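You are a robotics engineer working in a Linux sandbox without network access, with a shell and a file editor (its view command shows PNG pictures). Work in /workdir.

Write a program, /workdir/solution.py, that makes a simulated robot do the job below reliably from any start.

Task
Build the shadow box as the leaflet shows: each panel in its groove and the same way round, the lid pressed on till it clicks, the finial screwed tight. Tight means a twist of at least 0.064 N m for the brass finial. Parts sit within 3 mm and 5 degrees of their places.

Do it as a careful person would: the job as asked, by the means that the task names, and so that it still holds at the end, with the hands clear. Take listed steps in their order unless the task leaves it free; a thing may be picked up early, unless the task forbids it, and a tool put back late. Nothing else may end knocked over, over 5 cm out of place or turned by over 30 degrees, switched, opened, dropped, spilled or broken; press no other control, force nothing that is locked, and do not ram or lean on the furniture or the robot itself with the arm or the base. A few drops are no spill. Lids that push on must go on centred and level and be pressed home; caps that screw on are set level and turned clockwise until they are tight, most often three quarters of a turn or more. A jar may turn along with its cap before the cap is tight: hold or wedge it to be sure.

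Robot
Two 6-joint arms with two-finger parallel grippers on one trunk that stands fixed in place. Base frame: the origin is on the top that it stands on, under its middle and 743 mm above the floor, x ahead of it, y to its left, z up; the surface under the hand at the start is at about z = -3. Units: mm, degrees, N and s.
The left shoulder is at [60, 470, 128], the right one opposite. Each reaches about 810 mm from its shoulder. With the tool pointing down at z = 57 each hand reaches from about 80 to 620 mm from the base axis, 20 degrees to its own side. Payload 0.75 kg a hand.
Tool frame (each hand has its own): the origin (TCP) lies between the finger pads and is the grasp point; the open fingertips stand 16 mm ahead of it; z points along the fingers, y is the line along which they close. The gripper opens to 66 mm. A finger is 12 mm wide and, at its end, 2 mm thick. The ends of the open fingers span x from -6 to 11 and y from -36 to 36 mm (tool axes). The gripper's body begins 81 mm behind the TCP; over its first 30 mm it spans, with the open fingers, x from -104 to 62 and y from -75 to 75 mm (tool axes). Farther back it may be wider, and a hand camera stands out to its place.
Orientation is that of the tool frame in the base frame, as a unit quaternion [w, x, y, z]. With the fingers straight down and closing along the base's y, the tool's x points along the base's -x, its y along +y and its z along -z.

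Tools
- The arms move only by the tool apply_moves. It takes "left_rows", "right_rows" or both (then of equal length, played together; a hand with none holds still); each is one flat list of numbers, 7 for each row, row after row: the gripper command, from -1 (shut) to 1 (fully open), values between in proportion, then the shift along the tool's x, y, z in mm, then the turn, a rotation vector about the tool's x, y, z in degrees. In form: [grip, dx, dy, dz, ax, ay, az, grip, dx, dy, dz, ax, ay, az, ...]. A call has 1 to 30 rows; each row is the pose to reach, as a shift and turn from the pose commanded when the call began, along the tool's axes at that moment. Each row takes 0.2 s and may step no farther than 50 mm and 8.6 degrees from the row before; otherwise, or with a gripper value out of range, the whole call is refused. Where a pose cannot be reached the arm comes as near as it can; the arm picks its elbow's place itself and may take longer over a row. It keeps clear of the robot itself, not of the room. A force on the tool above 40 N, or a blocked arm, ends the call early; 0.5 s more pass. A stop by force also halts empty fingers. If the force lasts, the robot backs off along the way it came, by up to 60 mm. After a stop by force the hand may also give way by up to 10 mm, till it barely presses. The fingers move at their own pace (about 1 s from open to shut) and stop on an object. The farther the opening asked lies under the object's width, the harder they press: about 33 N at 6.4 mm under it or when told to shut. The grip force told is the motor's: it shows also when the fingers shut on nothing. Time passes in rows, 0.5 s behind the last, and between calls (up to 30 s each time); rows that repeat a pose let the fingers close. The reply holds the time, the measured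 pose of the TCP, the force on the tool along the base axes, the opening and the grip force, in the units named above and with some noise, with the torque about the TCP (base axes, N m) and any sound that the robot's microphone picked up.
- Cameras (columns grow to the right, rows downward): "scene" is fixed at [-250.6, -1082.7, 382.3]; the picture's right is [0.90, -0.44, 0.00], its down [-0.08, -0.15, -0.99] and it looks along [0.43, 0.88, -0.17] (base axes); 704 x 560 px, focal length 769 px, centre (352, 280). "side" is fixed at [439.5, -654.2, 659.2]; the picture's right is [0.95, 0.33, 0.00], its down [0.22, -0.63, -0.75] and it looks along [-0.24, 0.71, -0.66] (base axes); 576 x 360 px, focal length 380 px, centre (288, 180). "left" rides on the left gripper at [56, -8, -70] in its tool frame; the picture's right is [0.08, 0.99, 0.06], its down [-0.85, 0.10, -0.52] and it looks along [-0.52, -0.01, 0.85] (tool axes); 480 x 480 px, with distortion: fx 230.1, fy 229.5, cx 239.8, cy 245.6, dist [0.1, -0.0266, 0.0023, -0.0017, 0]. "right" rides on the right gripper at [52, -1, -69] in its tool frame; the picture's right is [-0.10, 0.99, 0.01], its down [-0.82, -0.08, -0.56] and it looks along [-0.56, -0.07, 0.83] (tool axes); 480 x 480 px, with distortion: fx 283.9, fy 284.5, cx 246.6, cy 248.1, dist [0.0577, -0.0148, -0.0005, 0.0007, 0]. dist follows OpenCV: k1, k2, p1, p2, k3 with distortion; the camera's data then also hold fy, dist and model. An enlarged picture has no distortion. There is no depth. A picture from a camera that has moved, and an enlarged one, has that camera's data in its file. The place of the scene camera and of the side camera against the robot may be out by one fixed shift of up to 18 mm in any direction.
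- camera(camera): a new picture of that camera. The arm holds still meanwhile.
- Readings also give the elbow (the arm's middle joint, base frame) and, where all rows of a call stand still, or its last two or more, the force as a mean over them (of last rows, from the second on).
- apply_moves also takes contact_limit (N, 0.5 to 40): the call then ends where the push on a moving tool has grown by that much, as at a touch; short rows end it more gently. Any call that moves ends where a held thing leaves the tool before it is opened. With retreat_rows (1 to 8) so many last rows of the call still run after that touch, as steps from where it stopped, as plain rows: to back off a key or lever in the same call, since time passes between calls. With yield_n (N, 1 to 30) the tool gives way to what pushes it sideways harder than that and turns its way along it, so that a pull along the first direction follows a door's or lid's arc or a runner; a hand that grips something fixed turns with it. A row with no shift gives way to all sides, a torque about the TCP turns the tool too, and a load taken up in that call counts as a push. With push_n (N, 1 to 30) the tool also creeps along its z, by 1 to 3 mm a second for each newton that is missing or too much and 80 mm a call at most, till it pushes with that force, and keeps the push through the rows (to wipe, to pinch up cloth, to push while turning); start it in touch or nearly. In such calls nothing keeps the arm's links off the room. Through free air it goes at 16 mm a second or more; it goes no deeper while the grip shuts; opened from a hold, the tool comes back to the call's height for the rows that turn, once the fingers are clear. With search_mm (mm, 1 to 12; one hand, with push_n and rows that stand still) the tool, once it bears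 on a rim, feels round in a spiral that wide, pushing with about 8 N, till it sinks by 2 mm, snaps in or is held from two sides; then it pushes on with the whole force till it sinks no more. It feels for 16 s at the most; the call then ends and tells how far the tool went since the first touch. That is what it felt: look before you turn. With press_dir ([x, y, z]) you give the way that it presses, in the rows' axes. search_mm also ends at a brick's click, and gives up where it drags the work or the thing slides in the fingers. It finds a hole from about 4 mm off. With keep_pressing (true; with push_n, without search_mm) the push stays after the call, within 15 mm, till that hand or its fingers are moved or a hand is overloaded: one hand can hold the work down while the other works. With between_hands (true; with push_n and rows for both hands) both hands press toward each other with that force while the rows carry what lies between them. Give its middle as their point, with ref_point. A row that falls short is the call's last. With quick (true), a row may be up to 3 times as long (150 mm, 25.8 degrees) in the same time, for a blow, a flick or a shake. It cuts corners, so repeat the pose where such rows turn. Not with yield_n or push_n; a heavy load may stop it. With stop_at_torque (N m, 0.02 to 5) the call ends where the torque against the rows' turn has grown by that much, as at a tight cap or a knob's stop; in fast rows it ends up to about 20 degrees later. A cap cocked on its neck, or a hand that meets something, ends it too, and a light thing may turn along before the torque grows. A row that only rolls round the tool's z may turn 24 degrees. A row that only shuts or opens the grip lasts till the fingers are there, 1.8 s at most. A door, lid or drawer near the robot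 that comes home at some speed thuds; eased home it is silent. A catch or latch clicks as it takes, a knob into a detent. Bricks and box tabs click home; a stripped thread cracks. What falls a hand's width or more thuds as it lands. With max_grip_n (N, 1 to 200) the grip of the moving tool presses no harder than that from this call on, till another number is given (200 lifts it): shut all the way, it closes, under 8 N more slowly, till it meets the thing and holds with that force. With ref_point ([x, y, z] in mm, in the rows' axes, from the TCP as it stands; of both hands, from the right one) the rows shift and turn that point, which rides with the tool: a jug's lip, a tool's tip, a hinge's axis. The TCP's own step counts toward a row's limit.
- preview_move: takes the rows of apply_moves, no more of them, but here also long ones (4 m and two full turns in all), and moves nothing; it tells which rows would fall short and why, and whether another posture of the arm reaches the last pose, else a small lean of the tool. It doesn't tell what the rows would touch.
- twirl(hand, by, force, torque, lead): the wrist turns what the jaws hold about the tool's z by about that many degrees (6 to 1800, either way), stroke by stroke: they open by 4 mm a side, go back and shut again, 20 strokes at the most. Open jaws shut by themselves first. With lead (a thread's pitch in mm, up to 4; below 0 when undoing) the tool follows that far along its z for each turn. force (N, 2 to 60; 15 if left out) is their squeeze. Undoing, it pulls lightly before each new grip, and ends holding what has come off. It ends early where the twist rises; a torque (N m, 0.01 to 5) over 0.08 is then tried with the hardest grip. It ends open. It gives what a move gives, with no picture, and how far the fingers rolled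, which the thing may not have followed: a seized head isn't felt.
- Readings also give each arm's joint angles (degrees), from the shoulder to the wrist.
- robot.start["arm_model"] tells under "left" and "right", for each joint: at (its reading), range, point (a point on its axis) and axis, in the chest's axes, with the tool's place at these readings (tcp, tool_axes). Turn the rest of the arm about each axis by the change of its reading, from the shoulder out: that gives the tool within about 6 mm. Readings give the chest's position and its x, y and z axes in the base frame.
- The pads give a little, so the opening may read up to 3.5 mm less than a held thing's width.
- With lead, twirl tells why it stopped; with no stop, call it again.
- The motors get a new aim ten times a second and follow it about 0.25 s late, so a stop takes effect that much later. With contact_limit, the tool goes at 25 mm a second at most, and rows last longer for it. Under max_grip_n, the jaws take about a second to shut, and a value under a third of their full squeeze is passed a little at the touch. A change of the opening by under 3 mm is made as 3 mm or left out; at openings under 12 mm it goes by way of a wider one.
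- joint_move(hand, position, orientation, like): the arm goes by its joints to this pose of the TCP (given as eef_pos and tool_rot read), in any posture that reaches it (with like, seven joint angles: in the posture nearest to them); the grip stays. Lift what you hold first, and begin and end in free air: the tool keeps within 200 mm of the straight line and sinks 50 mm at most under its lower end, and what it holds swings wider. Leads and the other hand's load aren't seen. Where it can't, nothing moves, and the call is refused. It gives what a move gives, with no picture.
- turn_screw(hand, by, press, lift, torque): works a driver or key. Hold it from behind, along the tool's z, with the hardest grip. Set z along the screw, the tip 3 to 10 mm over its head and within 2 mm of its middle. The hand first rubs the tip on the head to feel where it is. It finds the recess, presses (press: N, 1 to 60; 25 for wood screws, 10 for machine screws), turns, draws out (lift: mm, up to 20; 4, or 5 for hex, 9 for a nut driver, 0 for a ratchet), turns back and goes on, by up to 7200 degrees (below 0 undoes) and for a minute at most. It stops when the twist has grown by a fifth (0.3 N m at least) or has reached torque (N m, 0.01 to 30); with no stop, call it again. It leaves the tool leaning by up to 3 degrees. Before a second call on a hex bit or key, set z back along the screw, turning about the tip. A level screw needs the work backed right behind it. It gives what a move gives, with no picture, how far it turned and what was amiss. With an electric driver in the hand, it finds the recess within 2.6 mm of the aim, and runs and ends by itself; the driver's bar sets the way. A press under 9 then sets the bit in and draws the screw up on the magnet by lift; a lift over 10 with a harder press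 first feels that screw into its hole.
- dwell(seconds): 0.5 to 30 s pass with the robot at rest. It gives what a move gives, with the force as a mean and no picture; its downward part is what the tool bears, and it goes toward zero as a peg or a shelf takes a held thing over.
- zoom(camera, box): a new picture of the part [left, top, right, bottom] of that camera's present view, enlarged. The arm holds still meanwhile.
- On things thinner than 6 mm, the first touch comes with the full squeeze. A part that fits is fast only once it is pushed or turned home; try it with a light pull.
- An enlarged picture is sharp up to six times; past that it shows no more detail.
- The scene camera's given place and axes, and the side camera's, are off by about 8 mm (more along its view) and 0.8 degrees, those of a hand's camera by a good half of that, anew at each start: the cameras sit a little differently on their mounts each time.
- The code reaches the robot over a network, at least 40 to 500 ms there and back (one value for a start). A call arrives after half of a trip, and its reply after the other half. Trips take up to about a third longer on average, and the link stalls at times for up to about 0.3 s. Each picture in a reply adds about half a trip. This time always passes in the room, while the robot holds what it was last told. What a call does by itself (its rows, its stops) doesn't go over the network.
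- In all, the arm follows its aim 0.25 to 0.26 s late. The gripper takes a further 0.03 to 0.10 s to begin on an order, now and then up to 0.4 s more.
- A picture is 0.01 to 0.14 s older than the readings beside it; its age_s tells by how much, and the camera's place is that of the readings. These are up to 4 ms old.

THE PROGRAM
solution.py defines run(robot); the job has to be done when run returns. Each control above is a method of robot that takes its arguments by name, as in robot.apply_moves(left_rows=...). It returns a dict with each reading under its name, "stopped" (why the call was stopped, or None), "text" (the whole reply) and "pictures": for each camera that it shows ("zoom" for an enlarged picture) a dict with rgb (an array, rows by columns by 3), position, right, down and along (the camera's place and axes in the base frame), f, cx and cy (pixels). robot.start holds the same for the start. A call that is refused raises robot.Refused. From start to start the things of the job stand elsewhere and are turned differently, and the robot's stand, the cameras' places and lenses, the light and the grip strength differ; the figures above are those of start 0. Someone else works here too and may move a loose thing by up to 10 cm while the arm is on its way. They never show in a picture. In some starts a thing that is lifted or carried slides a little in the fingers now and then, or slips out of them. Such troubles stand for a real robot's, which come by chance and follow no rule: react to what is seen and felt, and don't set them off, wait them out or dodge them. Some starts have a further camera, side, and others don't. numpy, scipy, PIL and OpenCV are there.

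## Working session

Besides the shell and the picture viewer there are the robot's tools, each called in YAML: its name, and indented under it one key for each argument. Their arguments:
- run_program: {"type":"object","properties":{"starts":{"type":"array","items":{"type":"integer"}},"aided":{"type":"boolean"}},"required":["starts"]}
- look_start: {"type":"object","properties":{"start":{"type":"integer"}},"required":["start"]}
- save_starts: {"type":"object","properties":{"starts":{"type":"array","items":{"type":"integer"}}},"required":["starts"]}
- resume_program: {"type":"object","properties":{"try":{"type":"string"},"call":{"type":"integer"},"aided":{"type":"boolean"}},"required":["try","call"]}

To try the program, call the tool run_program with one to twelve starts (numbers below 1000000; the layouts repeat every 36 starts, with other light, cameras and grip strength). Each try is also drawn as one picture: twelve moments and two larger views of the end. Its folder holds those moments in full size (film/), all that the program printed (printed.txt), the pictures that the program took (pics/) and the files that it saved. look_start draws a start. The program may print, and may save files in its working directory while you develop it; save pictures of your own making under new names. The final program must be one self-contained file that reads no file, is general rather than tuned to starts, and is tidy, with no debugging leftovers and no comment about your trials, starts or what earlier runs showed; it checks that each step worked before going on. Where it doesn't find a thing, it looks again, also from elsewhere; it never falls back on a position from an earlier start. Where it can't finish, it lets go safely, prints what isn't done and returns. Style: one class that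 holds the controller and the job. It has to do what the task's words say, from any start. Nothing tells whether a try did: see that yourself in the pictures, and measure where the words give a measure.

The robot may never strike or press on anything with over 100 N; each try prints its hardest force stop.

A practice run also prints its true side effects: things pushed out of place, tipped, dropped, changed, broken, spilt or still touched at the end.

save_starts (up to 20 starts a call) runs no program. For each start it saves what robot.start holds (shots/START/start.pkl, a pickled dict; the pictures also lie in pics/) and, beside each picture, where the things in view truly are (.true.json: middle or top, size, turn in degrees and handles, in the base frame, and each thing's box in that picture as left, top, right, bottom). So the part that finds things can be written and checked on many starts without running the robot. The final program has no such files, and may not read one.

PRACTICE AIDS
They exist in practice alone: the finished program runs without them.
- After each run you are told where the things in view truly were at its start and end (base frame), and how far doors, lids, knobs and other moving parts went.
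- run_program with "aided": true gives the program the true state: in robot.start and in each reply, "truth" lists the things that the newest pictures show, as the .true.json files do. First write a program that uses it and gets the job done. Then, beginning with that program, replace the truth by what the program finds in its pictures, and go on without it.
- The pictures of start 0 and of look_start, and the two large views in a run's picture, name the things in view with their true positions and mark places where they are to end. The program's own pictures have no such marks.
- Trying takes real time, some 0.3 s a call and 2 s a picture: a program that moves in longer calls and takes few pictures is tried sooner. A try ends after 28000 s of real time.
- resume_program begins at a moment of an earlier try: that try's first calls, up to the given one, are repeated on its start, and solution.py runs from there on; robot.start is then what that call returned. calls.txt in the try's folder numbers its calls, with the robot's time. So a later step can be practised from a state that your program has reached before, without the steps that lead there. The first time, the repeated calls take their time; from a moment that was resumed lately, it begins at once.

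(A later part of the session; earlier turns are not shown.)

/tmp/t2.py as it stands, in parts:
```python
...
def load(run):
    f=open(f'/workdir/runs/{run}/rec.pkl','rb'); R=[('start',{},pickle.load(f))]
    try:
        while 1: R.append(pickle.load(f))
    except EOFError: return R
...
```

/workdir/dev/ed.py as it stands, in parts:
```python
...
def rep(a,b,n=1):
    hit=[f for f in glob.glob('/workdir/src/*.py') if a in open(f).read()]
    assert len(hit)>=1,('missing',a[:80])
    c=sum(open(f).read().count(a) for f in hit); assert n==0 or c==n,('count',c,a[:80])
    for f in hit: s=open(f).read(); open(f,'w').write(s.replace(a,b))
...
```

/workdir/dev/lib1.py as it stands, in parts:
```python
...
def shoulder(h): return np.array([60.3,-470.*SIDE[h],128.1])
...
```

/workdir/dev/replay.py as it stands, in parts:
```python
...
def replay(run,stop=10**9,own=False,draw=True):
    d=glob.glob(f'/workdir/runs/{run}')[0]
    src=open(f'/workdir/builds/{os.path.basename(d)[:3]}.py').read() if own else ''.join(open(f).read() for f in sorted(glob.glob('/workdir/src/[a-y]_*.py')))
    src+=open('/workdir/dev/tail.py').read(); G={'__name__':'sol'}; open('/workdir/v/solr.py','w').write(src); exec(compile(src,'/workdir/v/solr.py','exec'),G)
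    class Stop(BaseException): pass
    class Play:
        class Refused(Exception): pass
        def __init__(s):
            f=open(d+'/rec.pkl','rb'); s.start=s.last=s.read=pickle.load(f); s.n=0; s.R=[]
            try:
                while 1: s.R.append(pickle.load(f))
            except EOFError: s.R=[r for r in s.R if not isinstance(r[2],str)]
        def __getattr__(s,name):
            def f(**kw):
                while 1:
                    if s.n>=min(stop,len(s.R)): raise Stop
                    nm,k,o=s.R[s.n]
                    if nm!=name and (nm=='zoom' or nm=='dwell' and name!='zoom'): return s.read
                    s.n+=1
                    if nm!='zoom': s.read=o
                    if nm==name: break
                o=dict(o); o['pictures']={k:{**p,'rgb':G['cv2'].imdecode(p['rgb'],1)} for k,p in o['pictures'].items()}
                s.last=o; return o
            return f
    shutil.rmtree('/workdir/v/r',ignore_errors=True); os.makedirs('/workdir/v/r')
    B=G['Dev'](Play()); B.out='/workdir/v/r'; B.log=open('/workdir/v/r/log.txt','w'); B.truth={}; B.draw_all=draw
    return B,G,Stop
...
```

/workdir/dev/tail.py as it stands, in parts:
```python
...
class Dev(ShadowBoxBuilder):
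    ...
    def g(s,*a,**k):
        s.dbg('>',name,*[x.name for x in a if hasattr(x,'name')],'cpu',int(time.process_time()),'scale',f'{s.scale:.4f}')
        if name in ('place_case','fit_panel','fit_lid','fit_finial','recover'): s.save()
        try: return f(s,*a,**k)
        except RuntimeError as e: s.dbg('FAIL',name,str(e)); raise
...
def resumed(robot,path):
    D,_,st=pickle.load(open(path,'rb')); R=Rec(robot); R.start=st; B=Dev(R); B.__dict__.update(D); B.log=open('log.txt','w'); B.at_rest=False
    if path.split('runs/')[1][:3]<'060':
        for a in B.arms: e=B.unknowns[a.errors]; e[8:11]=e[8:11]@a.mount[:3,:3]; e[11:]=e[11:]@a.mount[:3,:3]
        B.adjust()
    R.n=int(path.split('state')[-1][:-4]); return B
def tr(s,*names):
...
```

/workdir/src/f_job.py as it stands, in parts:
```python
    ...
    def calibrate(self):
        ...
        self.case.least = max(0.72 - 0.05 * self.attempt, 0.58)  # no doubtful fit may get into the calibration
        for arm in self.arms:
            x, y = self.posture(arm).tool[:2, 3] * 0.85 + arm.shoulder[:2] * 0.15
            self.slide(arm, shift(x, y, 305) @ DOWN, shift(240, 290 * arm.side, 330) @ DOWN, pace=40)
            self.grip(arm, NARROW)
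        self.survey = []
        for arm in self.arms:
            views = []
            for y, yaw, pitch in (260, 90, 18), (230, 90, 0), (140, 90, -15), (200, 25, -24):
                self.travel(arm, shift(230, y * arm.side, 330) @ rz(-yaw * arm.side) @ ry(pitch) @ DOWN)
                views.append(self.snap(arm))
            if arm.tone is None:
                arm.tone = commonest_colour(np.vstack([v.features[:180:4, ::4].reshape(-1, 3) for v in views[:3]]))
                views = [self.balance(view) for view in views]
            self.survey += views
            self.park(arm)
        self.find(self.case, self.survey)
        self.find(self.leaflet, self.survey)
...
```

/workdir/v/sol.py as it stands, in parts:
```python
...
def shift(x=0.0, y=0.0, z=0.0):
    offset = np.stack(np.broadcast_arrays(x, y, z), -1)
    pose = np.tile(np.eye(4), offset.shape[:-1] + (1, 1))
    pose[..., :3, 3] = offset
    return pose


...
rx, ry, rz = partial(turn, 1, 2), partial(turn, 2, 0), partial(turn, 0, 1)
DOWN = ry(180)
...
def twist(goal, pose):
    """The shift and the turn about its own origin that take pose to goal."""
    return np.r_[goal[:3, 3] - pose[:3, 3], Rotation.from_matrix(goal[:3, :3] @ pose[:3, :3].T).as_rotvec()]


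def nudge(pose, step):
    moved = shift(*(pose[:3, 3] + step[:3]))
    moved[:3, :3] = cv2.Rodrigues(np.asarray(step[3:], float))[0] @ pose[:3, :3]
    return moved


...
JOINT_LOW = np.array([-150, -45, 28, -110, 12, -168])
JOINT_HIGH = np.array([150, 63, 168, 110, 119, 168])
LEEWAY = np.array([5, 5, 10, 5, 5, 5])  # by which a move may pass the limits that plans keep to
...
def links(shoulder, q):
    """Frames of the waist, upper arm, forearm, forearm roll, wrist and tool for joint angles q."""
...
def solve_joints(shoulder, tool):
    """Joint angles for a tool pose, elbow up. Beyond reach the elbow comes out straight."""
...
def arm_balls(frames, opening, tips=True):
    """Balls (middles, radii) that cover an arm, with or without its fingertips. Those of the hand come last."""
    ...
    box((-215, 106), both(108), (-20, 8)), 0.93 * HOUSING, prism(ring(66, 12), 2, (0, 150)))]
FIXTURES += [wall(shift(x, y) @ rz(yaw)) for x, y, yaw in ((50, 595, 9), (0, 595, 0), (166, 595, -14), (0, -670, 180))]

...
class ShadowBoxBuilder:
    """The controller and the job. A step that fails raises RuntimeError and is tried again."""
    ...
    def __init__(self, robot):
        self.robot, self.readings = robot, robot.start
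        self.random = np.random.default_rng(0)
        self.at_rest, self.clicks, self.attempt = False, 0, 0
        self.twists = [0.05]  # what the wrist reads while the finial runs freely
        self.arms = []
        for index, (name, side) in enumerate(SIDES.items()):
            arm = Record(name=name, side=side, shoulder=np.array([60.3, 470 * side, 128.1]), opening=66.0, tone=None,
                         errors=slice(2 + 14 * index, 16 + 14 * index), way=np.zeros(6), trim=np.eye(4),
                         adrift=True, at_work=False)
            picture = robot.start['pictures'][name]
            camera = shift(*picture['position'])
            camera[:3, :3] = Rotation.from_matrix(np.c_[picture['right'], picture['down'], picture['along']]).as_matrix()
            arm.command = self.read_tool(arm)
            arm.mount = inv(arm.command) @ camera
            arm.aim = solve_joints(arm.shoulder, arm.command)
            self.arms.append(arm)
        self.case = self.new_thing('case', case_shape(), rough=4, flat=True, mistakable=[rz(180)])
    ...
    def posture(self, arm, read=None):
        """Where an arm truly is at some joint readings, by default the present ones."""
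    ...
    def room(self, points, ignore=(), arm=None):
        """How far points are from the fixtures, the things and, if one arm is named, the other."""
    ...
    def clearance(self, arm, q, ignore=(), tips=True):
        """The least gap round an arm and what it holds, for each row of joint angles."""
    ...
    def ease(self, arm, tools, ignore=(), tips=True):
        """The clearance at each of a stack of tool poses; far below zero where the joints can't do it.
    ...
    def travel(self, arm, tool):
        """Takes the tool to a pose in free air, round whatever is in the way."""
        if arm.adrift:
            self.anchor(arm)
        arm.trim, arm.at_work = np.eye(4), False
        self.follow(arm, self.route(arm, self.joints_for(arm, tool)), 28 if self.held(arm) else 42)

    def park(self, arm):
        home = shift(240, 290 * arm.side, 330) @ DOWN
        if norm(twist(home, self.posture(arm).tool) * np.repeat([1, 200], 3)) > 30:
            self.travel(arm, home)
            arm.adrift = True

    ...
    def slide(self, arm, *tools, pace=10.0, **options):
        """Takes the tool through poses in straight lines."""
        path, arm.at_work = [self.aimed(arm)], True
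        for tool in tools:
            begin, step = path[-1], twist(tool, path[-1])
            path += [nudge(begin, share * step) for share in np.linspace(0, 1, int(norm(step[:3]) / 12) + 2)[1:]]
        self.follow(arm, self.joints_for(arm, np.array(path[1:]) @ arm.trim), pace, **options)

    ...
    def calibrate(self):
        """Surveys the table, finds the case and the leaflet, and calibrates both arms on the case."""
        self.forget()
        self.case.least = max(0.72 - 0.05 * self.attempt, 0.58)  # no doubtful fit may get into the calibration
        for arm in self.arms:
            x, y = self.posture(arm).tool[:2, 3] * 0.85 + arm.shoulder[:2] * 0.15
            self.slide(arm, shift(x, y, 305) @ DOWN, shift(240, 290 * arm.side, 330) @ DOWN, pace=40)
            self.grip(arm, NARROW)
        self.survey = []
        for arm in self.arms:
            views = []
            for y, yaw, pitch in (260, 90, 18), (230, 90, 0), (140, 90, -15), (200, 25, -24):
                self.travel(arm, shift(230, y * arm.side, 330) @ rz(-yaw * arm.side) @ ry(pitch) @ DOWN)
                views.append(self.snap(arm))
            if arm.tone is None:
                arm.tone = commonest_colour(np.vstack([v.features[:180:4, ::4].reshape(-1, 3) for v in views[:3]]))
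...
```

```bash
cd /workdir; grep -n "240, 290" src/*.py; cat > v/e.py <<'E'
from ed import *
rep('''            x, y = self.posture(arm).tool[:2, 3] * 0.85 + arm.shoulder[:2] * 0.15
            self.slide(arm, shift(x, y, 305) @ DOWN, shift(240, 290 * arm.side, 330) @ DOWN, pace=40)
''','''            out = self.posture(arm).tool[:2, 3] - arm.shoulder[:2]
            x, y = arm.shoulder[:2] + out * max(0.85, 265 / norm(out))
            self.slide(arm, shift(x, y, 305) @ DOWN, arm.home, pace=40)
''')
rep('''        home = shift(240, 290 * arm.side, 330) @ DOWN
        if norm(twist(home, self.posture(arm).tool) * np.repeat([1, 200], 3)) > 30:
            self.travel(arm, home)
''','''        if norm(twist(arm.home, self.posture(arm).tool) * np.repeat([1, 200], 3)) > 30:
            self.travel(arm, arm.home)
''')
rep("adrift=True, at_work=False)","home=shift(252, 288 * side, 332) @ DOWN, adrift=True, at_work=False)")
rep("((50, 595, 9), (0, 595, 0),","((50, 589, 9), (0, 595, 0),")
E
./py v/e.py; python - <<'E'
p='/workdir/dev/tail.py'; s=open(p).read()
s=s.replace("    R.n=int(path","    for a in B.arms: a.home=shift(252,288*a.side,332)@DOWN\n    R.n=int(path")
open(p,'w').write(s)
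E
cat > v/q.py <<'E'
from off import *
W=[]
for f in glob.glob('shots/*/start.pkl'):
    B=ShadowBoxBuilder(Record(start=pickle.load(open(f,'rb')))); B.unexplored=B.walls=[]; w=[]
    for arm in B.arms:
        T=B.posture(arm).tool; out=T[:2,3]-arm.shoulder[:2]; x,y=arm.shoulder[:2]+out*max(.85,265/norm(out)); M=shift(x,y,305)@DOWN
        P=np.array([nudge(a,s*twist(b,a)) for a,b in ((T,M),(M,arm.home)) for s in np.linspace(0,1,15)]); w.append(B.clearance(arm,solve_joints(arm.shoulder,P)).min())
        B.readings[arm.name+'_eef_pos']=arm.home[:3,3]
    W.append(w)
print(np.sort(W,0)[:6].T); a=B.arms[0]
print(B.ease(a,a.home[None]),[B.ease(a,(shift(230,y,330)@rz(-yaw)@ry(p)@DOWN)[None]) for y,yaw,p in ((260, 90, 18), (230, 90, 0), (140, 90, -15), (200, 25, -24))])
E
./py v/q.py; cat v/snug.py; cat src/h_top.py
```

```text
src/e_motion.py:154:        home = shift(240, 290 * arm.side, 330) @ DOWN
src/f_job.py:9:            self.slide(arm, shift(x, y, 305) @ DOWN, shift(240, 290 * arm.side, 330) @ DOWN, pace=40)
[[19.48 28.46 28.64 28.76 28.82 28.93]
 [33.29 37.4  39.17 40.89 45.73 46.6 ]]
[28.99] [array([-1000.]), array([45.47]), array([71.32]), array([1.39])]
import re,glob,sys
from rec import *
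for d in sorted(sum([glob.glob(f'/workdir/runs/{a}*') for a in sys.argv[1:]],[])):
    L=open(d+'/log.txt').read()
    rolled=[float(x) for x in re.findall(r'rolled (\S+)',L)]
    sn=re.findall(r'\[(\d+) t\d+\] snug \[([^\]]*)\]',L)
    if not sn: continue
    st,R=load(d.split('/')[-1]); s=''
    for n,x in sn[-1:]:
        n=int(n); k=len(x.split())-2; a='left' if 'left_rows' in R[n-1][1] else 'right'
        q=[R[i][2][a+'_joint angles'][6] for i in range(n-k-1,n)]
        s+=' '.join(f"{R[i][2][a+'_wrist_torque'][2]*100:.0f}/{dq:.1f}" for i,dq in zip(range(n-k,n),-np.diff(q)))
    print(d[-12:],f'n{len(rolled)} free {np.median(rolled):.2f} max {max(rolled):.2f}','snugs',len(sn),'stops',L.count('torque grew'),'|',s,'| seat',re.findall(r'seat \[[^\]]* (\S+) ?\]',L)[-1], set(re.findall(r'heard: (\w+)',L[L.find('> screw_finial'):])) or '')
    # ------------------------------------------------------------------------------------ the lid

    def take_lid(self):
        """Lifts the lid by the middle of its gable."""
        lid = self.lid
        arm = self.nearest_arm(self.middle(lid))
        tilt, flip = grid((0, -12, 12, -24, 24), (0, 180))
        grasps = shift(z=27 * self.scale) @ ry(tilt) @ rz(flip) @ DOWN @ shift(-2, 0, -8)
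        tools = self.where(lid) @ grasps
        gaps = np.min([self.ease(arm, poses, [lid]) for poses in (tools, tools @ shift(z=-80), shift(z=60) @ tools)], 0)
        cost = 3 * np.maximum(12 - gaps, 0) + np.abs(tilt) + np.abs(solve_joints(arm.shoulder, tools)[:, 5]) / 60
        self.pick(arm, lid, grasps[self.varied(cost).argmin()], 12, 34, 60)

    def fit_lid(self):
        """Sets the lid over the case's rim and presses harder and harder till it clicks."""
        case, lid = self.case, self.lid
        if not self.holder(lid):
            self.take_lid()
        arm = self.holder(lid)
        watcher = self.other(arm)
        seats = self.on(case, z=CASE_TOP) @ rz([0, 180])
        flip = rz(180 * np.abs(solve_joints(arm.shoulder, self.tool_for(lid, seats))[:, 5]).argmin())

        def over(height):
            return self.tool_for(lid, self.on(case, z=LID_SEAT + height) @ flip)

        self.travel(arm, over(27))
        self.renew(case, lid)
        for yaw in -35, 35:
            self.measure(self.watch(watcher, 115, yaw, 22, 250, 125), lid, case)
        self.hover(arm, over(11), 35, (0.6, 0.6, 1.5, 0.25))
        self.clicks = 0
        self.slide(arm, over(-1), pace=3)
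        for force in 8, 16, 23, 29, 34:
            self.bear_down(arm, force)
            self.dbg('pressed', self.lid_gap(), np.array(self.readings[arm.name + '_wrist_force']))
            if self.clicks:
                break
            if self.lid_gap() > 5:
                raise RuntimeError('the lid did not go over the rim')
        else:
            raise RuntimeError('the lid does not click')
        lid.seat = 0, 0, LID_SEAT

    def lid_gap(self):
        """How far the lid's highest corner is over its seat."""
        corners = apply(self.placing(self.lid), box(both(CASE_OUTER), both(CASE_DEPTH), [0]))
        return corners[:, 2].max() - self.on(self.case, z=LID_SEAT)[2, 3]

    def check_lid(self):
        """Lets go of the lid, and looks whether it is down all round."""
        arm = self.closest_hand(self.lid)
        if self.held(arm):
            self.relax(arm)
            self.let_go(arm, 30)
        self.renew(self.case, self.lid)
        self.measure(self.watch(self.other(arm), 100, 35 * arm.side, 22, 250, 125), self.lid, self.case)
        self.dbg('seat', self.lid_gap())
        if self.lid_gap() > 3:
            raise RuntimeError('the lid is not down all round')

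    # ------------------------------------------------------------------------------------ the finial

    def stand_finial(self):
        """Takes the lying finial with the hand leaning toward its point, and sets it down leaning the other way.

        Where the hand has no room for that, the finial is only laid down where it has, if need be held by its ends.
        """
        finial = self.finial
        arm = self.nearest_arm(self.middle(finial))
        self.park(self.other(arm))
        pose = self.where(finial)
        self.suppose(finial, shift(*pose[:3, 3]) @ rz(heading(pose @ ry(-90))) @ ry(lean(pose)), 1, 1)

        def holds(slant, roll, sideways=0):
            return rz(sideways) @ ry(-slant) @ rz(roll) @ DOWN @ shift(-4, 0, -8.5)

        def cramped(tools):
            lacks = [weight * (need - self.ease(arm, poses, [finial])) for poses, need, weight in (
                (tools, 0, 3), (tools @ shift(z=-25), 13, 1), (tools @ shift(z=-80), 18, 1), (shift(z=45) @ tools, 18, 1))]
            return 20 * np.maximum(np.max(lacks + [lean(tools @ DOWN) - 38], 0), 0)

        def plan(width, along, slants, rolls):
            self.grip(arm, width + 13)
            slant, roll, sideways, back = grid(slants, rolls, (0, -10, 10, -20, 20), (0, 2.5))
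            grasps = shift(z=along * self.scale) @ holds(slant, roll, sideways) @ shift(z=-back)
            tools = self.where(finial) @ grasps
            cost = self.varied(np.maximum(slant, 50) + np.abs(sideways) + 5 * along + 15 * back + cramped(tools)
                               + lean(tools @ DOWN) / 10)
            self.dbg('plan', cost.min(), *[a[cost.argmin()] for a in (slant, roll, sideways, back, cramped(tools))])
            return cost.min(), width, slant[cost.argmin()], grasps[cost.argmin()]

        _, width, slant, grasp = min(plan(2 * FINIAL_RADIUS, 0, np.arange(30, 121, 6), (0, 180)),
                                     plan(FINIAL_POINT + FINIAL_FOOT, (FINIAL_POINT - FINIAL_FOOT) / 2, 90, (90, 270)))
        self.grip(arm, width + 13)
        if self.ease(arm, self.where(finial)[None] @ grasp, [finial]) < -3:
            raise RuntimeError('there is no hold on the finial')
        tilt = slant - 35 if slant < 62 else 90
        height = self.scale * (FINIAL_FOOT * np.cos(np.radians(tilt)) + FINIAL_RADIUS * abs(np.sin(np.radians(tilt))))
        x, y, yaw = grid(np.arange(100, 451, 25), arm.side * np.arange(130, 481, 25), np.arange(0, 360, 30))
        places = shift(x, y, self.table + height) @ rz(yaw)
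        tools = places @ ry(tilt) @ grasp
        cost = (cramped(tools) + cramped(places @ (holds(0, 0) if tilt < 90 else ry(90) @ holds(54, 0)))
                + np.maximum(70 - self.room(places[:, :3, 3], [finial]), 0)
                + np.abs(norm(places[:, :2, 3] - arm.shoulder[:2], axis=1) - 320) / 10
                + np.abs(solve_joints(arm.shoulder, tools)[:, 3]) / 10)
        self.dbg('place', places[cost.argmin()][:3, 3], cost.min())
        self.pick(arm, finial, grasp, width, width + 13, 45)
        self.set_down(arm, places[cost.argmin()] @ ry(tilt))
        self.find(finial)

    def take_finial(self):
        """Stands the finial up, and lifts it from above by its barrel."""
        finial = self.finial
        for _ in range(4):
            if lean(self.where(finial)) > 15:
                self.stand_finial()
        if lean(self.where(finial)) > 15:
            raise RuntimeError('the finial does not stand')
        arm = self.nearest_arm(self.middle(finial))
        self.suppose(finial, shift(*self.where(finial)[:3, 3]), 1, 0.1)
        grasps = rz(np.arange(0, 360, 20)) @ DOWN @ shift(z=-10)
        tools = self.where(finial) @ grasps
        cost = np.abs(solve_joints(arm.shoulder, tools)[:, 5]) / 60 + sum(
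            np.maximum(20 - self.ease(arm, tools @ shift(z=-back), [finial]), 0) for back in (0, 20, 80))
        self.pick(arm, finial, grasps[self.varied(cost).argmin()], 2 * FINIAL_RADIUS, 34, 45)

    def over_stud(self, arm, height):
        """The upright tool at a height over the gable, rolled back as far as a stroke begins."""
        tool = shift(z=height) @ shift(*self.on(self.lid, z=GABLE_TOP)[:3, 3]) @ DOWN
        return tool @ rz(-STROKE - solve_joints(arm.shoulder, tool)[5])

    def fit_finial(self):
        """Sets the finial on the stud. While it only comes to rest on top of it, it is lifted and aimed anew."""
        lid, finial = self.lid, self.finial
        if not self.holder(finial):
            self.take_finial()
        arm = self.holder(finial)
        watcher = self.other(arm)

        def over(height):
            return self.over_stud(arm, height) @ shift(*-apply(finial.spot.pose, (0, 0, -FINIAL_FOOT * self.scale)))

        self.travel(arm, over(25))
        for _ in range(4):
            self.renew(finial, lid)
            for yaw in -35, 35:
                self.measure(self.watch(watcher, CASE_TOP + 45, yaw * arm.side, 20, 220, 70), lid, finial)
            self.hover(arm, over(10), 18, (0.5, 0.5, 1.5, 9))
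            self.dbg('mark', self.finial_foot())
            self.slide(arm, over(3), pace=2)
            self.bear_down(arm, 6)
            self.dbg('low', self.finial_foot())
            self.renew(finial, lid)
            self.measure(self.snap(watcher, self.on(lid, z=45)[:3, 3], 60), lid, finial)
            self.dbg('mark', self.finial_foot())
            if (np.abs(self.finial_foot()) < (3, 3, (STUD_TOP - GABLE_TOP) * self.scale)).all():
                finial.seat = 0, 0, LID_SEAT + GABLE_TOP + FINIAL_FOOT
                return
            self.relax(arm)
            self.withdraw(arm, 18 * UP)
        raise RuntimeError('the finial did not go onto the stud')

    def finial_foot(self):
        """Where the finial's foot is, from the foot of the stud."""
        return (inv(self.on(self.lid, z=GABLE_TOP)) @ self.on(self.finial, z=-FINIAL_FOOT))[:3, 3]

    def stroke(self, arm):
        """Turns the finial as far as the wrist goes, and tells whether it resisted before that.

        The hand presses the box onto the table meanwhile, so that it can't turn along.
        """
        while arm.aim[5] < STROKE - 10:
            self.bear_down(arm, 9)
            try:
                self.twists.append(self.roll(arm, min(107, STROKE - arm.aim[5]), stop_at_torque=1.5 * TIGHT))
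            except RuntimeError as stop:
                if 'torque' in str(stop):
                    return True
                raise
            self.dbg('rolled', self.twists[-1], np.array(self.readings[arm.name + '_wrist_force']), self.posture(arm).tool[:3, 3])
            if self.twists[-1] > np.median(self.twists) + TIGHT:
                return True
        return False

    def tighten(self, arm):
        """Turns on in small steps while the finial resists. Tells whether it stopped hard or held the twist throughout."""
        self.bear_down(arm, 9)
        extra = []
        while len(extra) < 4 or len(extra) < 15 and 0.6 * TIGHT < np.mean(extra[-3:]) < 2.8 * TIGHT:
            extra.append(self.roll(arm, 2.5) - np.median(self.twists))
        self.dbg('snug', np.array([0, 0] + extra) * 100, np.array(self.readings[arm.name + '_wrist_force']))
        return np.mean(extra[-3:]) > 2.8 * TIGHT or len(extra) > 10 and np.median(extra) > 1.2 * TIGHT

    def regrip_finial(self, arm, beside):
        """Centres the open fingers on the stud and shuts them. With beside, they begin on either side of the gable."""
        lid = self.lid
        roll = beside * ((heading(inv(self.where(lid)) @ self.over_stud(arm, 0)) - 18) % 180)
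        self.roll(arm, roll - STROKE - arm.aim[5], 24)
        self.renew(lid)
        self.measure(self.snap(self.other(arm), self.on(lid, z=30)[:3, 3], 100), lid)
        self.hover(arm, self.over_stud(arm, 23) @ rz(roll) @ shift(-1), 10, (0.6, 0.8, 1.5, 9))
        if self.grip(arm, 0) < 13:
            raise RuntimeError('the finial is not between the fingers')

    def screw_finial(self):
        """Turns the finial stroke by stroke till it resists, then tightens it with a new grip that can't catch the gable."""
        lid = self.lid
        arm, resisted = self.closest_hand(lid), False
        if not self.held(arm):
            self.grip(arm, 34)
            self.travel(arm, self.over_stud(arm, 70))
            self.renew(lid)
            for yaw in both(35 * arm.side):
                self.measure(self.watch(self.other(arm), CASE_TOP + 45, yaw, 20, 220, 100), lid)
        for _ in range(16):
            if not self.held(arm):
                self.regrip_finial(arm, resisted)
            tight = resisted and self.tighten(arm)
            resisted = tight or self.stroke(arm)
            self.relax(arm)
            self.let_go(arm, 34, 55 if tight else 10)
            if tight:
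                return self.check_finial()
        raise RuntimeError('the finial does not get tight')

    def check_finial(self):
        """Looks whether the finial is down on the gable."""
        lid, finial = self.lid, self.finial
        watcher = self.other(self.closest_hand(lid))
        self.renew(lid)
        self.suppose(finial, self.on(lid, z=GABLE_TOP + FINIAL_FOOT), 2, 2)
        self.measure(self.watch(watcher, CASE_TOP + 45, -35 * watcher.side, 20, 220, 70), lid, finial)
        self.dbg('seat', self.finial_foot())
        if self.finial_foot()[2] > 1 + self.attempt / 4:
            raise RuntimeError('the finial is not down on the gable')
```

```bash
cd /workdir; cat > v/q.py <<'E'
from off import *
B=ShadowBoxBuilder(Record(start=pickle.load(open('shots/0/start.pkl','rb'))))
for a in B.arms: B.readings[a.name+'_eef_pos']=a.home[:3,3]
print(JOINT_LOW,JOINT_HIGH,LEEWAY)
for a in B.arms:
  for x,y,yaw,p in ((230,260, 90, 18),(230,260,90,15), (230,230, 90, 0), (230,140, 90, -15), (230,200, 25, -24),(255,185,25,-24),(265,190,25,-24)):
    q=solve_joints(a.shoulder,shift(x,y*a.side,330)@rz(-yaw*a.side)@ry(p)@DOWN); P,r=arm_balls(links(a.shoulder,q),20); g=B.room(P,(),a)-r
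    print(a.name,x,y,q.round(),g.min().round(),g.argmin())
E
./py v/q.py; ./py v/snug.py 061
```

```text
[-150  -45   28 -110   12 -168] [150  63 168 110 119 168] [ 5  5 10  5  5  5]
left 230 260 [-58.  -5.  78.  11. 122.  37.] 65.0 1
left 230 260 [-57.  -6.  79.   9. 120.  37.] 59.0 1
left 230 230 [-55. -10.  81.  -0. 109.  35.] 45.0 1
left 230 140 [-59.  -4.  76.  -8.  95.  30.] 71.0 1
left 230 200 [-68. -18.  92.  16.  88. -41.] 1.0 1
left 255 185 [-64. -13.  88.  15.  86. -38.] 24.0 1
left 265 190 [-62. -13.  88.  14.  86. -36.] 25.0 1
right 230 260 [ 58.  -5.  78. -11. 122. -37.] 125.0 18
right 230 260 [ 57.  -6.  79.  -9. 120. -37.] 127.0 18
right 230 230 [ 55. -10.  81.   0. 109. -35.] 128.0 19
right 230 140 [ 59.  -4.  76.   8.  95. -30.] 127.0 18
right 230 200 [ 68. -18.  92. -16.  88.  41.] 87.0 1
right 255 185 [ 64. -13.  88. -15.  86.  38.] 108.0 1
right 265 190 [ 62. -13.  88. -14.  86.  36.] 110.0 1
061_start238 n17 free 0.05 max 0.08 snugs 1 stops 1 | 32/1.5 30/2.6 32/2.3 24/2.6 | seat -0.3 
061_start245 n19 free 0.06 max 0.08 snugs 1 stops 1 | 8/2.1 15/2.5 21/2.3 22/2.4 20/2.4 24/2.7 25/2.3 21/3.0 24/2.2 19/2.4 21/2.9 20/2.2 24/2.6 16/2.4 17/2.4 | seat -0.1 
061_start248 n20 free 0.05 max 0.09 snugs 1 stops 1 | 24/2.2 23/2.1 25/2.7 24/2.7 | seat -0.6 
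061_start249 n19 free 0.06 max 0.10 snugs 1 stops 1 | 6/1.9 14/2.6 9/2.4 11/2.3 16/2.4 25/2.6 27/2.2 28/2.7 | seat -0.7 
061_start250 n24 free 0.05 max 0.12 snugs 2 stops 1 | 12/2.2 17/2.3 21/2.7 20/2.7 23/2.2 15/2.7 16/2.4 15/2.6 14/2.3 11/2.9 5/2.4 13/2.5 14/2.3 18/2.5 27/2.5 | seat -0.5 
061_start251 n23 free 0.05 max 0.17 snugs 1 stops 0 | 10/2.2 11/2.6 11/2.7 11/2.3 11/2.3 12/2.7 20/2.4 21/2.5 24/2.1 23/2.7 21/2.2 19/2.8 16/2.8 13/2.4 11/2.4 | seat -0.5 
061_start253 n18 free 0.05 max 0.10 snugs 1 stops 1 | 17/2.0 19/2.5 22/2.5 15/2.6 12/2.7 17/2.3 18/2.4 22/2.3 25/2.3 32/2.6 | seat -0.6 
061_start254 n20 free 0.05 max 0.12 snugs 1 stops 0 | 14/2.2 12/2.5 10/2.3 13/2.4 15/3.0 22/2.1 28/2.2 27/2.5 | seat -0.3 
061_start255 n17 free 0.04 max 0.09 snugs 1 stops 1 | 32/1.8 29/2.4 29/2.4 28/2.6 | seat -0.6 
```

```bash
cd /workdir; cat > v/e.py <<'E'
from ed import *
rep('''            for y, yaw, pitch in (260, 90, 18), (230, 90, 0), (140, 90, -15), (200, 25, -24):
                self.travel(arm, shift(230, y * arm.side, 330)''','''            for x, y, yaw, pitch in (230, 260, 90, 16), (230, 230, 90, 0), (230, 140, 90, -15), (255, 190, 25, -22):
                self.travel(arm, shift(x, y * arm.side, 330)''')
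E
./py v/e.py; sed -n 176,362p src/f_job.py; grep -n "def lid_shape" -A12 src/b_shapes.py; grep -m1 "> fit_lid" runs/061*/log.txt | cut -c1-50
```

```text
        thing.taken = Record(pose=self.where(thing), opening=opening, rise=rise)
        self.seize(arm, thing, grasp, width)
        self.withdraw(arm, rise * UP)

    def set_down(self, arm, place):
        thing = self.held(arm)
        self.travel(arm, self.tool_for(thing, shift(z=thing.taken.rise) @ place))
        self.approach(arm, self.tool_for(thing, shift(z=[22, 14]) @ place))
        self.slide(arm, self.tool_for(thing, shift(z=-0.5) @ place), pace=4)
        self.let_go(arm, thing.taken.opening)

    def withdraw(self, arm, step):
        """Takes the tool along a straight step, as far as the joints go."""
        tools = shift(*np.outer(step, np.linspace(0, 1, 12))) @ self.aimed(arm)
        reached = np.cumprod(within_limits(solve_joints(arm.shoulder, tools @ arm.trim), LEEWAY)).sum()
        if reached:
            self.slide(arm, tools[reached - 1], pace=10 if self.held(arm) else 15)

    def tool_for(self, thing, pose):
        """Where the tool has to be for the thing that it holds to have a pose."""
        return pose @ inv(thing.spot.pose)

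    def let_go(self, arm, opening, back=55):
        """Opens the fingers and draws the hand back along them."""
        thing = self.held(arm)
        if thing:
            self.suppose(thing, self.where(thing), 5, 4)
        self.grip(arm, opening)
        self.withdraw(arm, -back * self.aimed(arm)[:3, 2])

    # ------------------------------------------------------------------------------------ the case

    def place_case(self):
        """Stands the case where both hands reach over it and each camera can face the panels."""
        case = self.case
        x, y, skew, flip = grid(np.arange(150, 301, 10), np.arange(-60, 61, 10), (0, -15, 15, -30, 30), (0, 180))
        places = np.concatenate([[self.where(case)], shift(x, y, self.table) @ rz(skew + flip)])
        gaps = self.room(apply(self.placing(case, places), case.skin), [case]).min(1)
        elbow = np.min([solve_joints(self.nearest_arm(self.middle(panel)).shoulder,
                                     places @ shift(0, panel.groove * self.scale, 242 * self.scale) @ DOWN)[:, 2]
                        for panel in self.panels], 0)
        cost = (np.abs((heading(places) + 90) % 180 - 90) ** 2 / 100 + norm(places[:, :2, 3] - (205, 0), axis=1) / 10
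                + np.maximum(45 - gaps, 0) / 3 + 100 * (gaps < 12) + np.maximum(45 - elbow, 0) ** 2 / 15)
        if cost[0] < cost.min() + 6:
            return
        best = np.argsort(cost)[:60]
        along, tilt, flip = grid((0, -18, 18), (0, -15, 15, -28, 28), (0, 180))
        grasps = shift(along, 33.5 * self.scale, CASE_TOP * self.scale - 6) @ ry(tilt) @ rz(flip) @ DOWN @ shift(-4)
        plans = []
        for arm in self.arms:
            self.park(arm)
        for arm in self.arms:
            tools = places[np.r_[0, best], None] @ grasps
            fine = np.all([self.ease(arm, poses, [case]) > 10
                           for poses in (tools, tools @ shift(z=-80), shift(z=70) @ tools)], 0)
            roll = solve_joints(arm.shoulder, tools)[..., 5]
            total = (cost[best, None] + np.abs(along) / 4 + np.abs(tilt) / 8 + np.abs(roll[1:] - roll[0]) / 60
                     + 1e3 * ~(fine[0] & fine[1:]))
            place, grasp = np.unravel_index(total.argmin(), total.shape)
            plans.append((total.min(), arm, places[best[place]], grasps[grasp]))
        total, arm, place, grasp = min(plans, key=lambda plan: plan[0])
        if total > 1e3:
            raise RuntimeError('no hand can bring the case near')
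        self.pick(arm, case, grasp, 4, 26, 30)
        self.set_down(arm, place)
        if not self.see(self.look_at(arm, case, (0, 0.4 * arm.side, 1), 20), case):
            raise RuntimeError('the case is not where it was put')

    # ------------------------------------------------------------------------------------ the panels

    def watch(self, watcher, height, yaw, rise=28, distance=290, radius=150):
        """A view of the case, round a point at some height, from the watcher's side of it."""
        across = self.where(self.case)[:3, 1]
        across = rz(yaw)[:3, :3] @ across * np.sign(across[1]) * watcher.side
        self.grip(watcher, NARROW)
        return self.look(watcher, self.on(self.case, z=height)[:3, 3], across + UP * np.tan(np.radians(rise)), distance,
                         radius, [self.case] + [thing for thing in self.things if thing.seat or self.holder(thing)])

    def renew(self, *things):
        """Allows for things having been nudged or having slid in the fingers, the more so after a failure."""
        for thing in things:
            holder = self.holder(thing)
            mm, degrees = np.array([(2, 0.3, 2), (0.2, 2, 0.2)] if holder else (2, 1)) * min(1 + self.attempt, 3)
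            self.suppose(thing, self.where(thing), mm, degrees, holder)

    def measure(self, view, *things):
        for thing in things:
            if not self.see(view, thing):
                raise RuntimeError(f'the {thing.name} is not where it should be')

    def fit_panel(self, panel):
        seat = 0, panel.groove, CASE_FLOOR + PANEL_HEIGHT
        off = apply(inv(self.placing(self.case)), self.middle(panel)) - seat - panel.middle
        if not self.holder(panel) and norm(off / (4, 4, 9)) < 1:
            panel.seat = seat
        if not panel.seat:
            self.insert_panel(panel)
        self.check_panel(panel)

    def hold_by_top(self, panel):
        """Gets a panel into a hand that can put it in, and gives that arm."""
        if not self.holder(panel):
            self.take_panel(panel)
        for count in range(4):
            if self.attempt or count:
                self.examine(panel)
            if self.unfitness(self.holder(panel), panel, inv(panel.spot.pose)) < 1:
                return self.holder(panel)
            self.hand_over(panel)
        raise RuntimeError(f'no hand gets a good hold on the {panel.name}')

    def insert_panel(self, panel):
        case, groove, arm = self.case, panel.groove, self.hold_by_top(panel)
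        watcher = self.other(arm)

        def entry(*how):
            return self.tool_for(panel, self.entry(panel, *how))

        def corners():
            """The panel's lower corners, from the groove's mouth."""
            return apply(inv(self.on(case, 0, groove, CASE_TOP)) @ self.placing(panel), lower_corners)

        lower_corners = box(both(PANEL_HALF), [0], [-PANEL_HEIGHT])
        self.travel(arm, entry(17))
        self.renew(case, panel)
        view = self.watch(watcher, 155, -25)
        self.dbg('facing', self.fit(view, panel, rz(180)).support, self.fit(view, panel).support)
        if len(panel.solids) > 1 and self.fit(view, panel, rz(180)).support > self.fit(view, panel).support:
            self.suppose(panel, self.where(panel) @ rz(180), (2, 0.5, 2), (0.4, 2, 0.4), arm)
            self.measure(view, panel, case)
            self.park(watcher)
            self.travel(arm, entry(17))
        else:
            self.measure(view, panel, case)
        self.measure(self.watch(watcher, 155, 25), panel, case)

        # The low corner goes in first and is led against the wall, which leaves all the play to the other one.
        self.hover(arm, entry(5), 105, (0.6, 1, 2, 0.3))
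        self.slide(arm, entry(-4), pace=3)
        self.dbg('in', corners())
        trim = arm.trim
        gap = CASE_INNER * self.scale - corners()[1, 0]
        self.trim(arm, np.r_[(0.9 + 0.6 * gap) * self.where(case)[:3, 0] @ entry(0)[:3, :3], 0], 105)
        self.slide(arm, entry(-5), entry(-19), pace=2)
        self.dbg('down', corners())
        self.renew(case, panel)
        self.measure(self.snap(watcher, self.on(case, z=120)[:3, 3], 135), panel, case)
        self.dbg('seen', corners())
        if corners()[:, 2].max() > -1.3 or np.abs(corners()[:, 1]).max() > 4:
            raise RuntimeError(f'the {panel.name} did not enter its groove')
        panel.seat = 0, groove, CASE_FLOOR + PANEL_HEIGHT
        arm.trim = trim
        self.approach(arm, [entry(-22, 1, 2.5)] + [entry(-depth, 0.75, 0) for depth in (30, 50, 70)], 60)
        self.dbg('deep', corners())
        self.slide(arm, entry(-82 if groove == GROOVES[0] else -87, 0.75, 0), pace=5)
        self.dbg('end', corners())
        self.let_go(arm, NARROW)

    def check_panel(self, panel):
        """Looks whether a panel has slid home. If that doesn't show, the fingertips push it down and feel for it."""
        case = self.case
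        arm = self.closest_hand(case)
        self.suppose(panel, self.on(case, *panel.seat), (1, 1, 3), 0.5)
        self.renew(case)
        view = self.watch(self.other(arm), 90, 0, 50)
        self.measure(view, case)
        seat = self.on(case, *panel.seat)
        home = self.see(view, panel) and norm(twist(seat, self.where(panel))[:3]) < 2.5
        self.dbg('seat', twist(self.where(panel), seat)[:3])
        if not home:
            self.grip(arm, 0)
            tools = seat @ rz([90, -90]) @ DOWN @ shift(-4, 0, -15)
            tool = tools[np.abs(solve_joints(arm.shoulder, tools)[:, 5]).argmin()]
            self.park(self.other(arm))
            self.travel(arm, shift(z=100) @ tool)
            self.approach(arm, shift(z=[60, 30, 15, 0]) @ tool, 15)
            self.bear_down(arm, 7)
            proud = self.miss(arm, tool, 15)[2]
            self.dbg('felt', proud)
            self.relax(arm)
            self.withdraw(arm, 55 * UP)
            if abs(proud) > 3.5:
                raise RuntimeError(f'the {panel.name} is not down in its groove')
        panel.spot, panel.rough = None, [panel.hull]

    def closest_hand(self, thing):
        return min(self.arms, key=lambda arm: norm(self.posture(arm).tool[:2, 3] - self.middle(thing)[:2]))
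101:def lid_shape():
102-    """Origin in the middle of the skirt's lower rim."""
103-    plate, skirt = (LID_SKIRT, 12), (0, LID_SKIRT)
104-    parts = [box(both(62), both(9), plate)]
105-    for side in 1, -1:
106-        parts += [box(both(82.6), (side * 30, side * 40.1), plate), box((side * 62, side * 82.6), both(30), plate),
107-                  box(both(82.6), (side * 36.1, side * 40.1), skirt), box((side * 78.6, side * 82.6), both(36.1), skirt)]
108-    gable = prism([(x, z) for half, z in ((76, 12), (76, 16), (11, GABLE_TOP)) for x in both(half)], 1, both(6))
109-    stud = prism(ring(2.45, 10), 2, (GABLE_TOP, STUD_TOP))
110-    return [solid(gable, RED), solid(stud, BRASS)] + [solid(part, WOOD) for part in parts]
111-
112-
113-def finial_shape():
runs/061_start238/log.txt:[459 t942] > fit_lid cpu
runs/061_start245/log.txt:[401 t981] > fit_lid cpu
runs/061_start248/log.txt:[415 t978] > fit_lid cpu
runs/061_start249/log.txt:[408 t935] > fit_lid cpu
runs/061_start250/log.txt:[406 t854] > fit_lid cpu
runs/061_start251/log.txt:[411 t889] > fit_lid cpu
runs/061_start253/log.txt:[404 t846] > fit_lid cpu
runs/061_start254/log.txt:[516 t1074] > fit_lid cp
runs/061_start255/log.txt:[719 t1603] > fit_lid cp
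```

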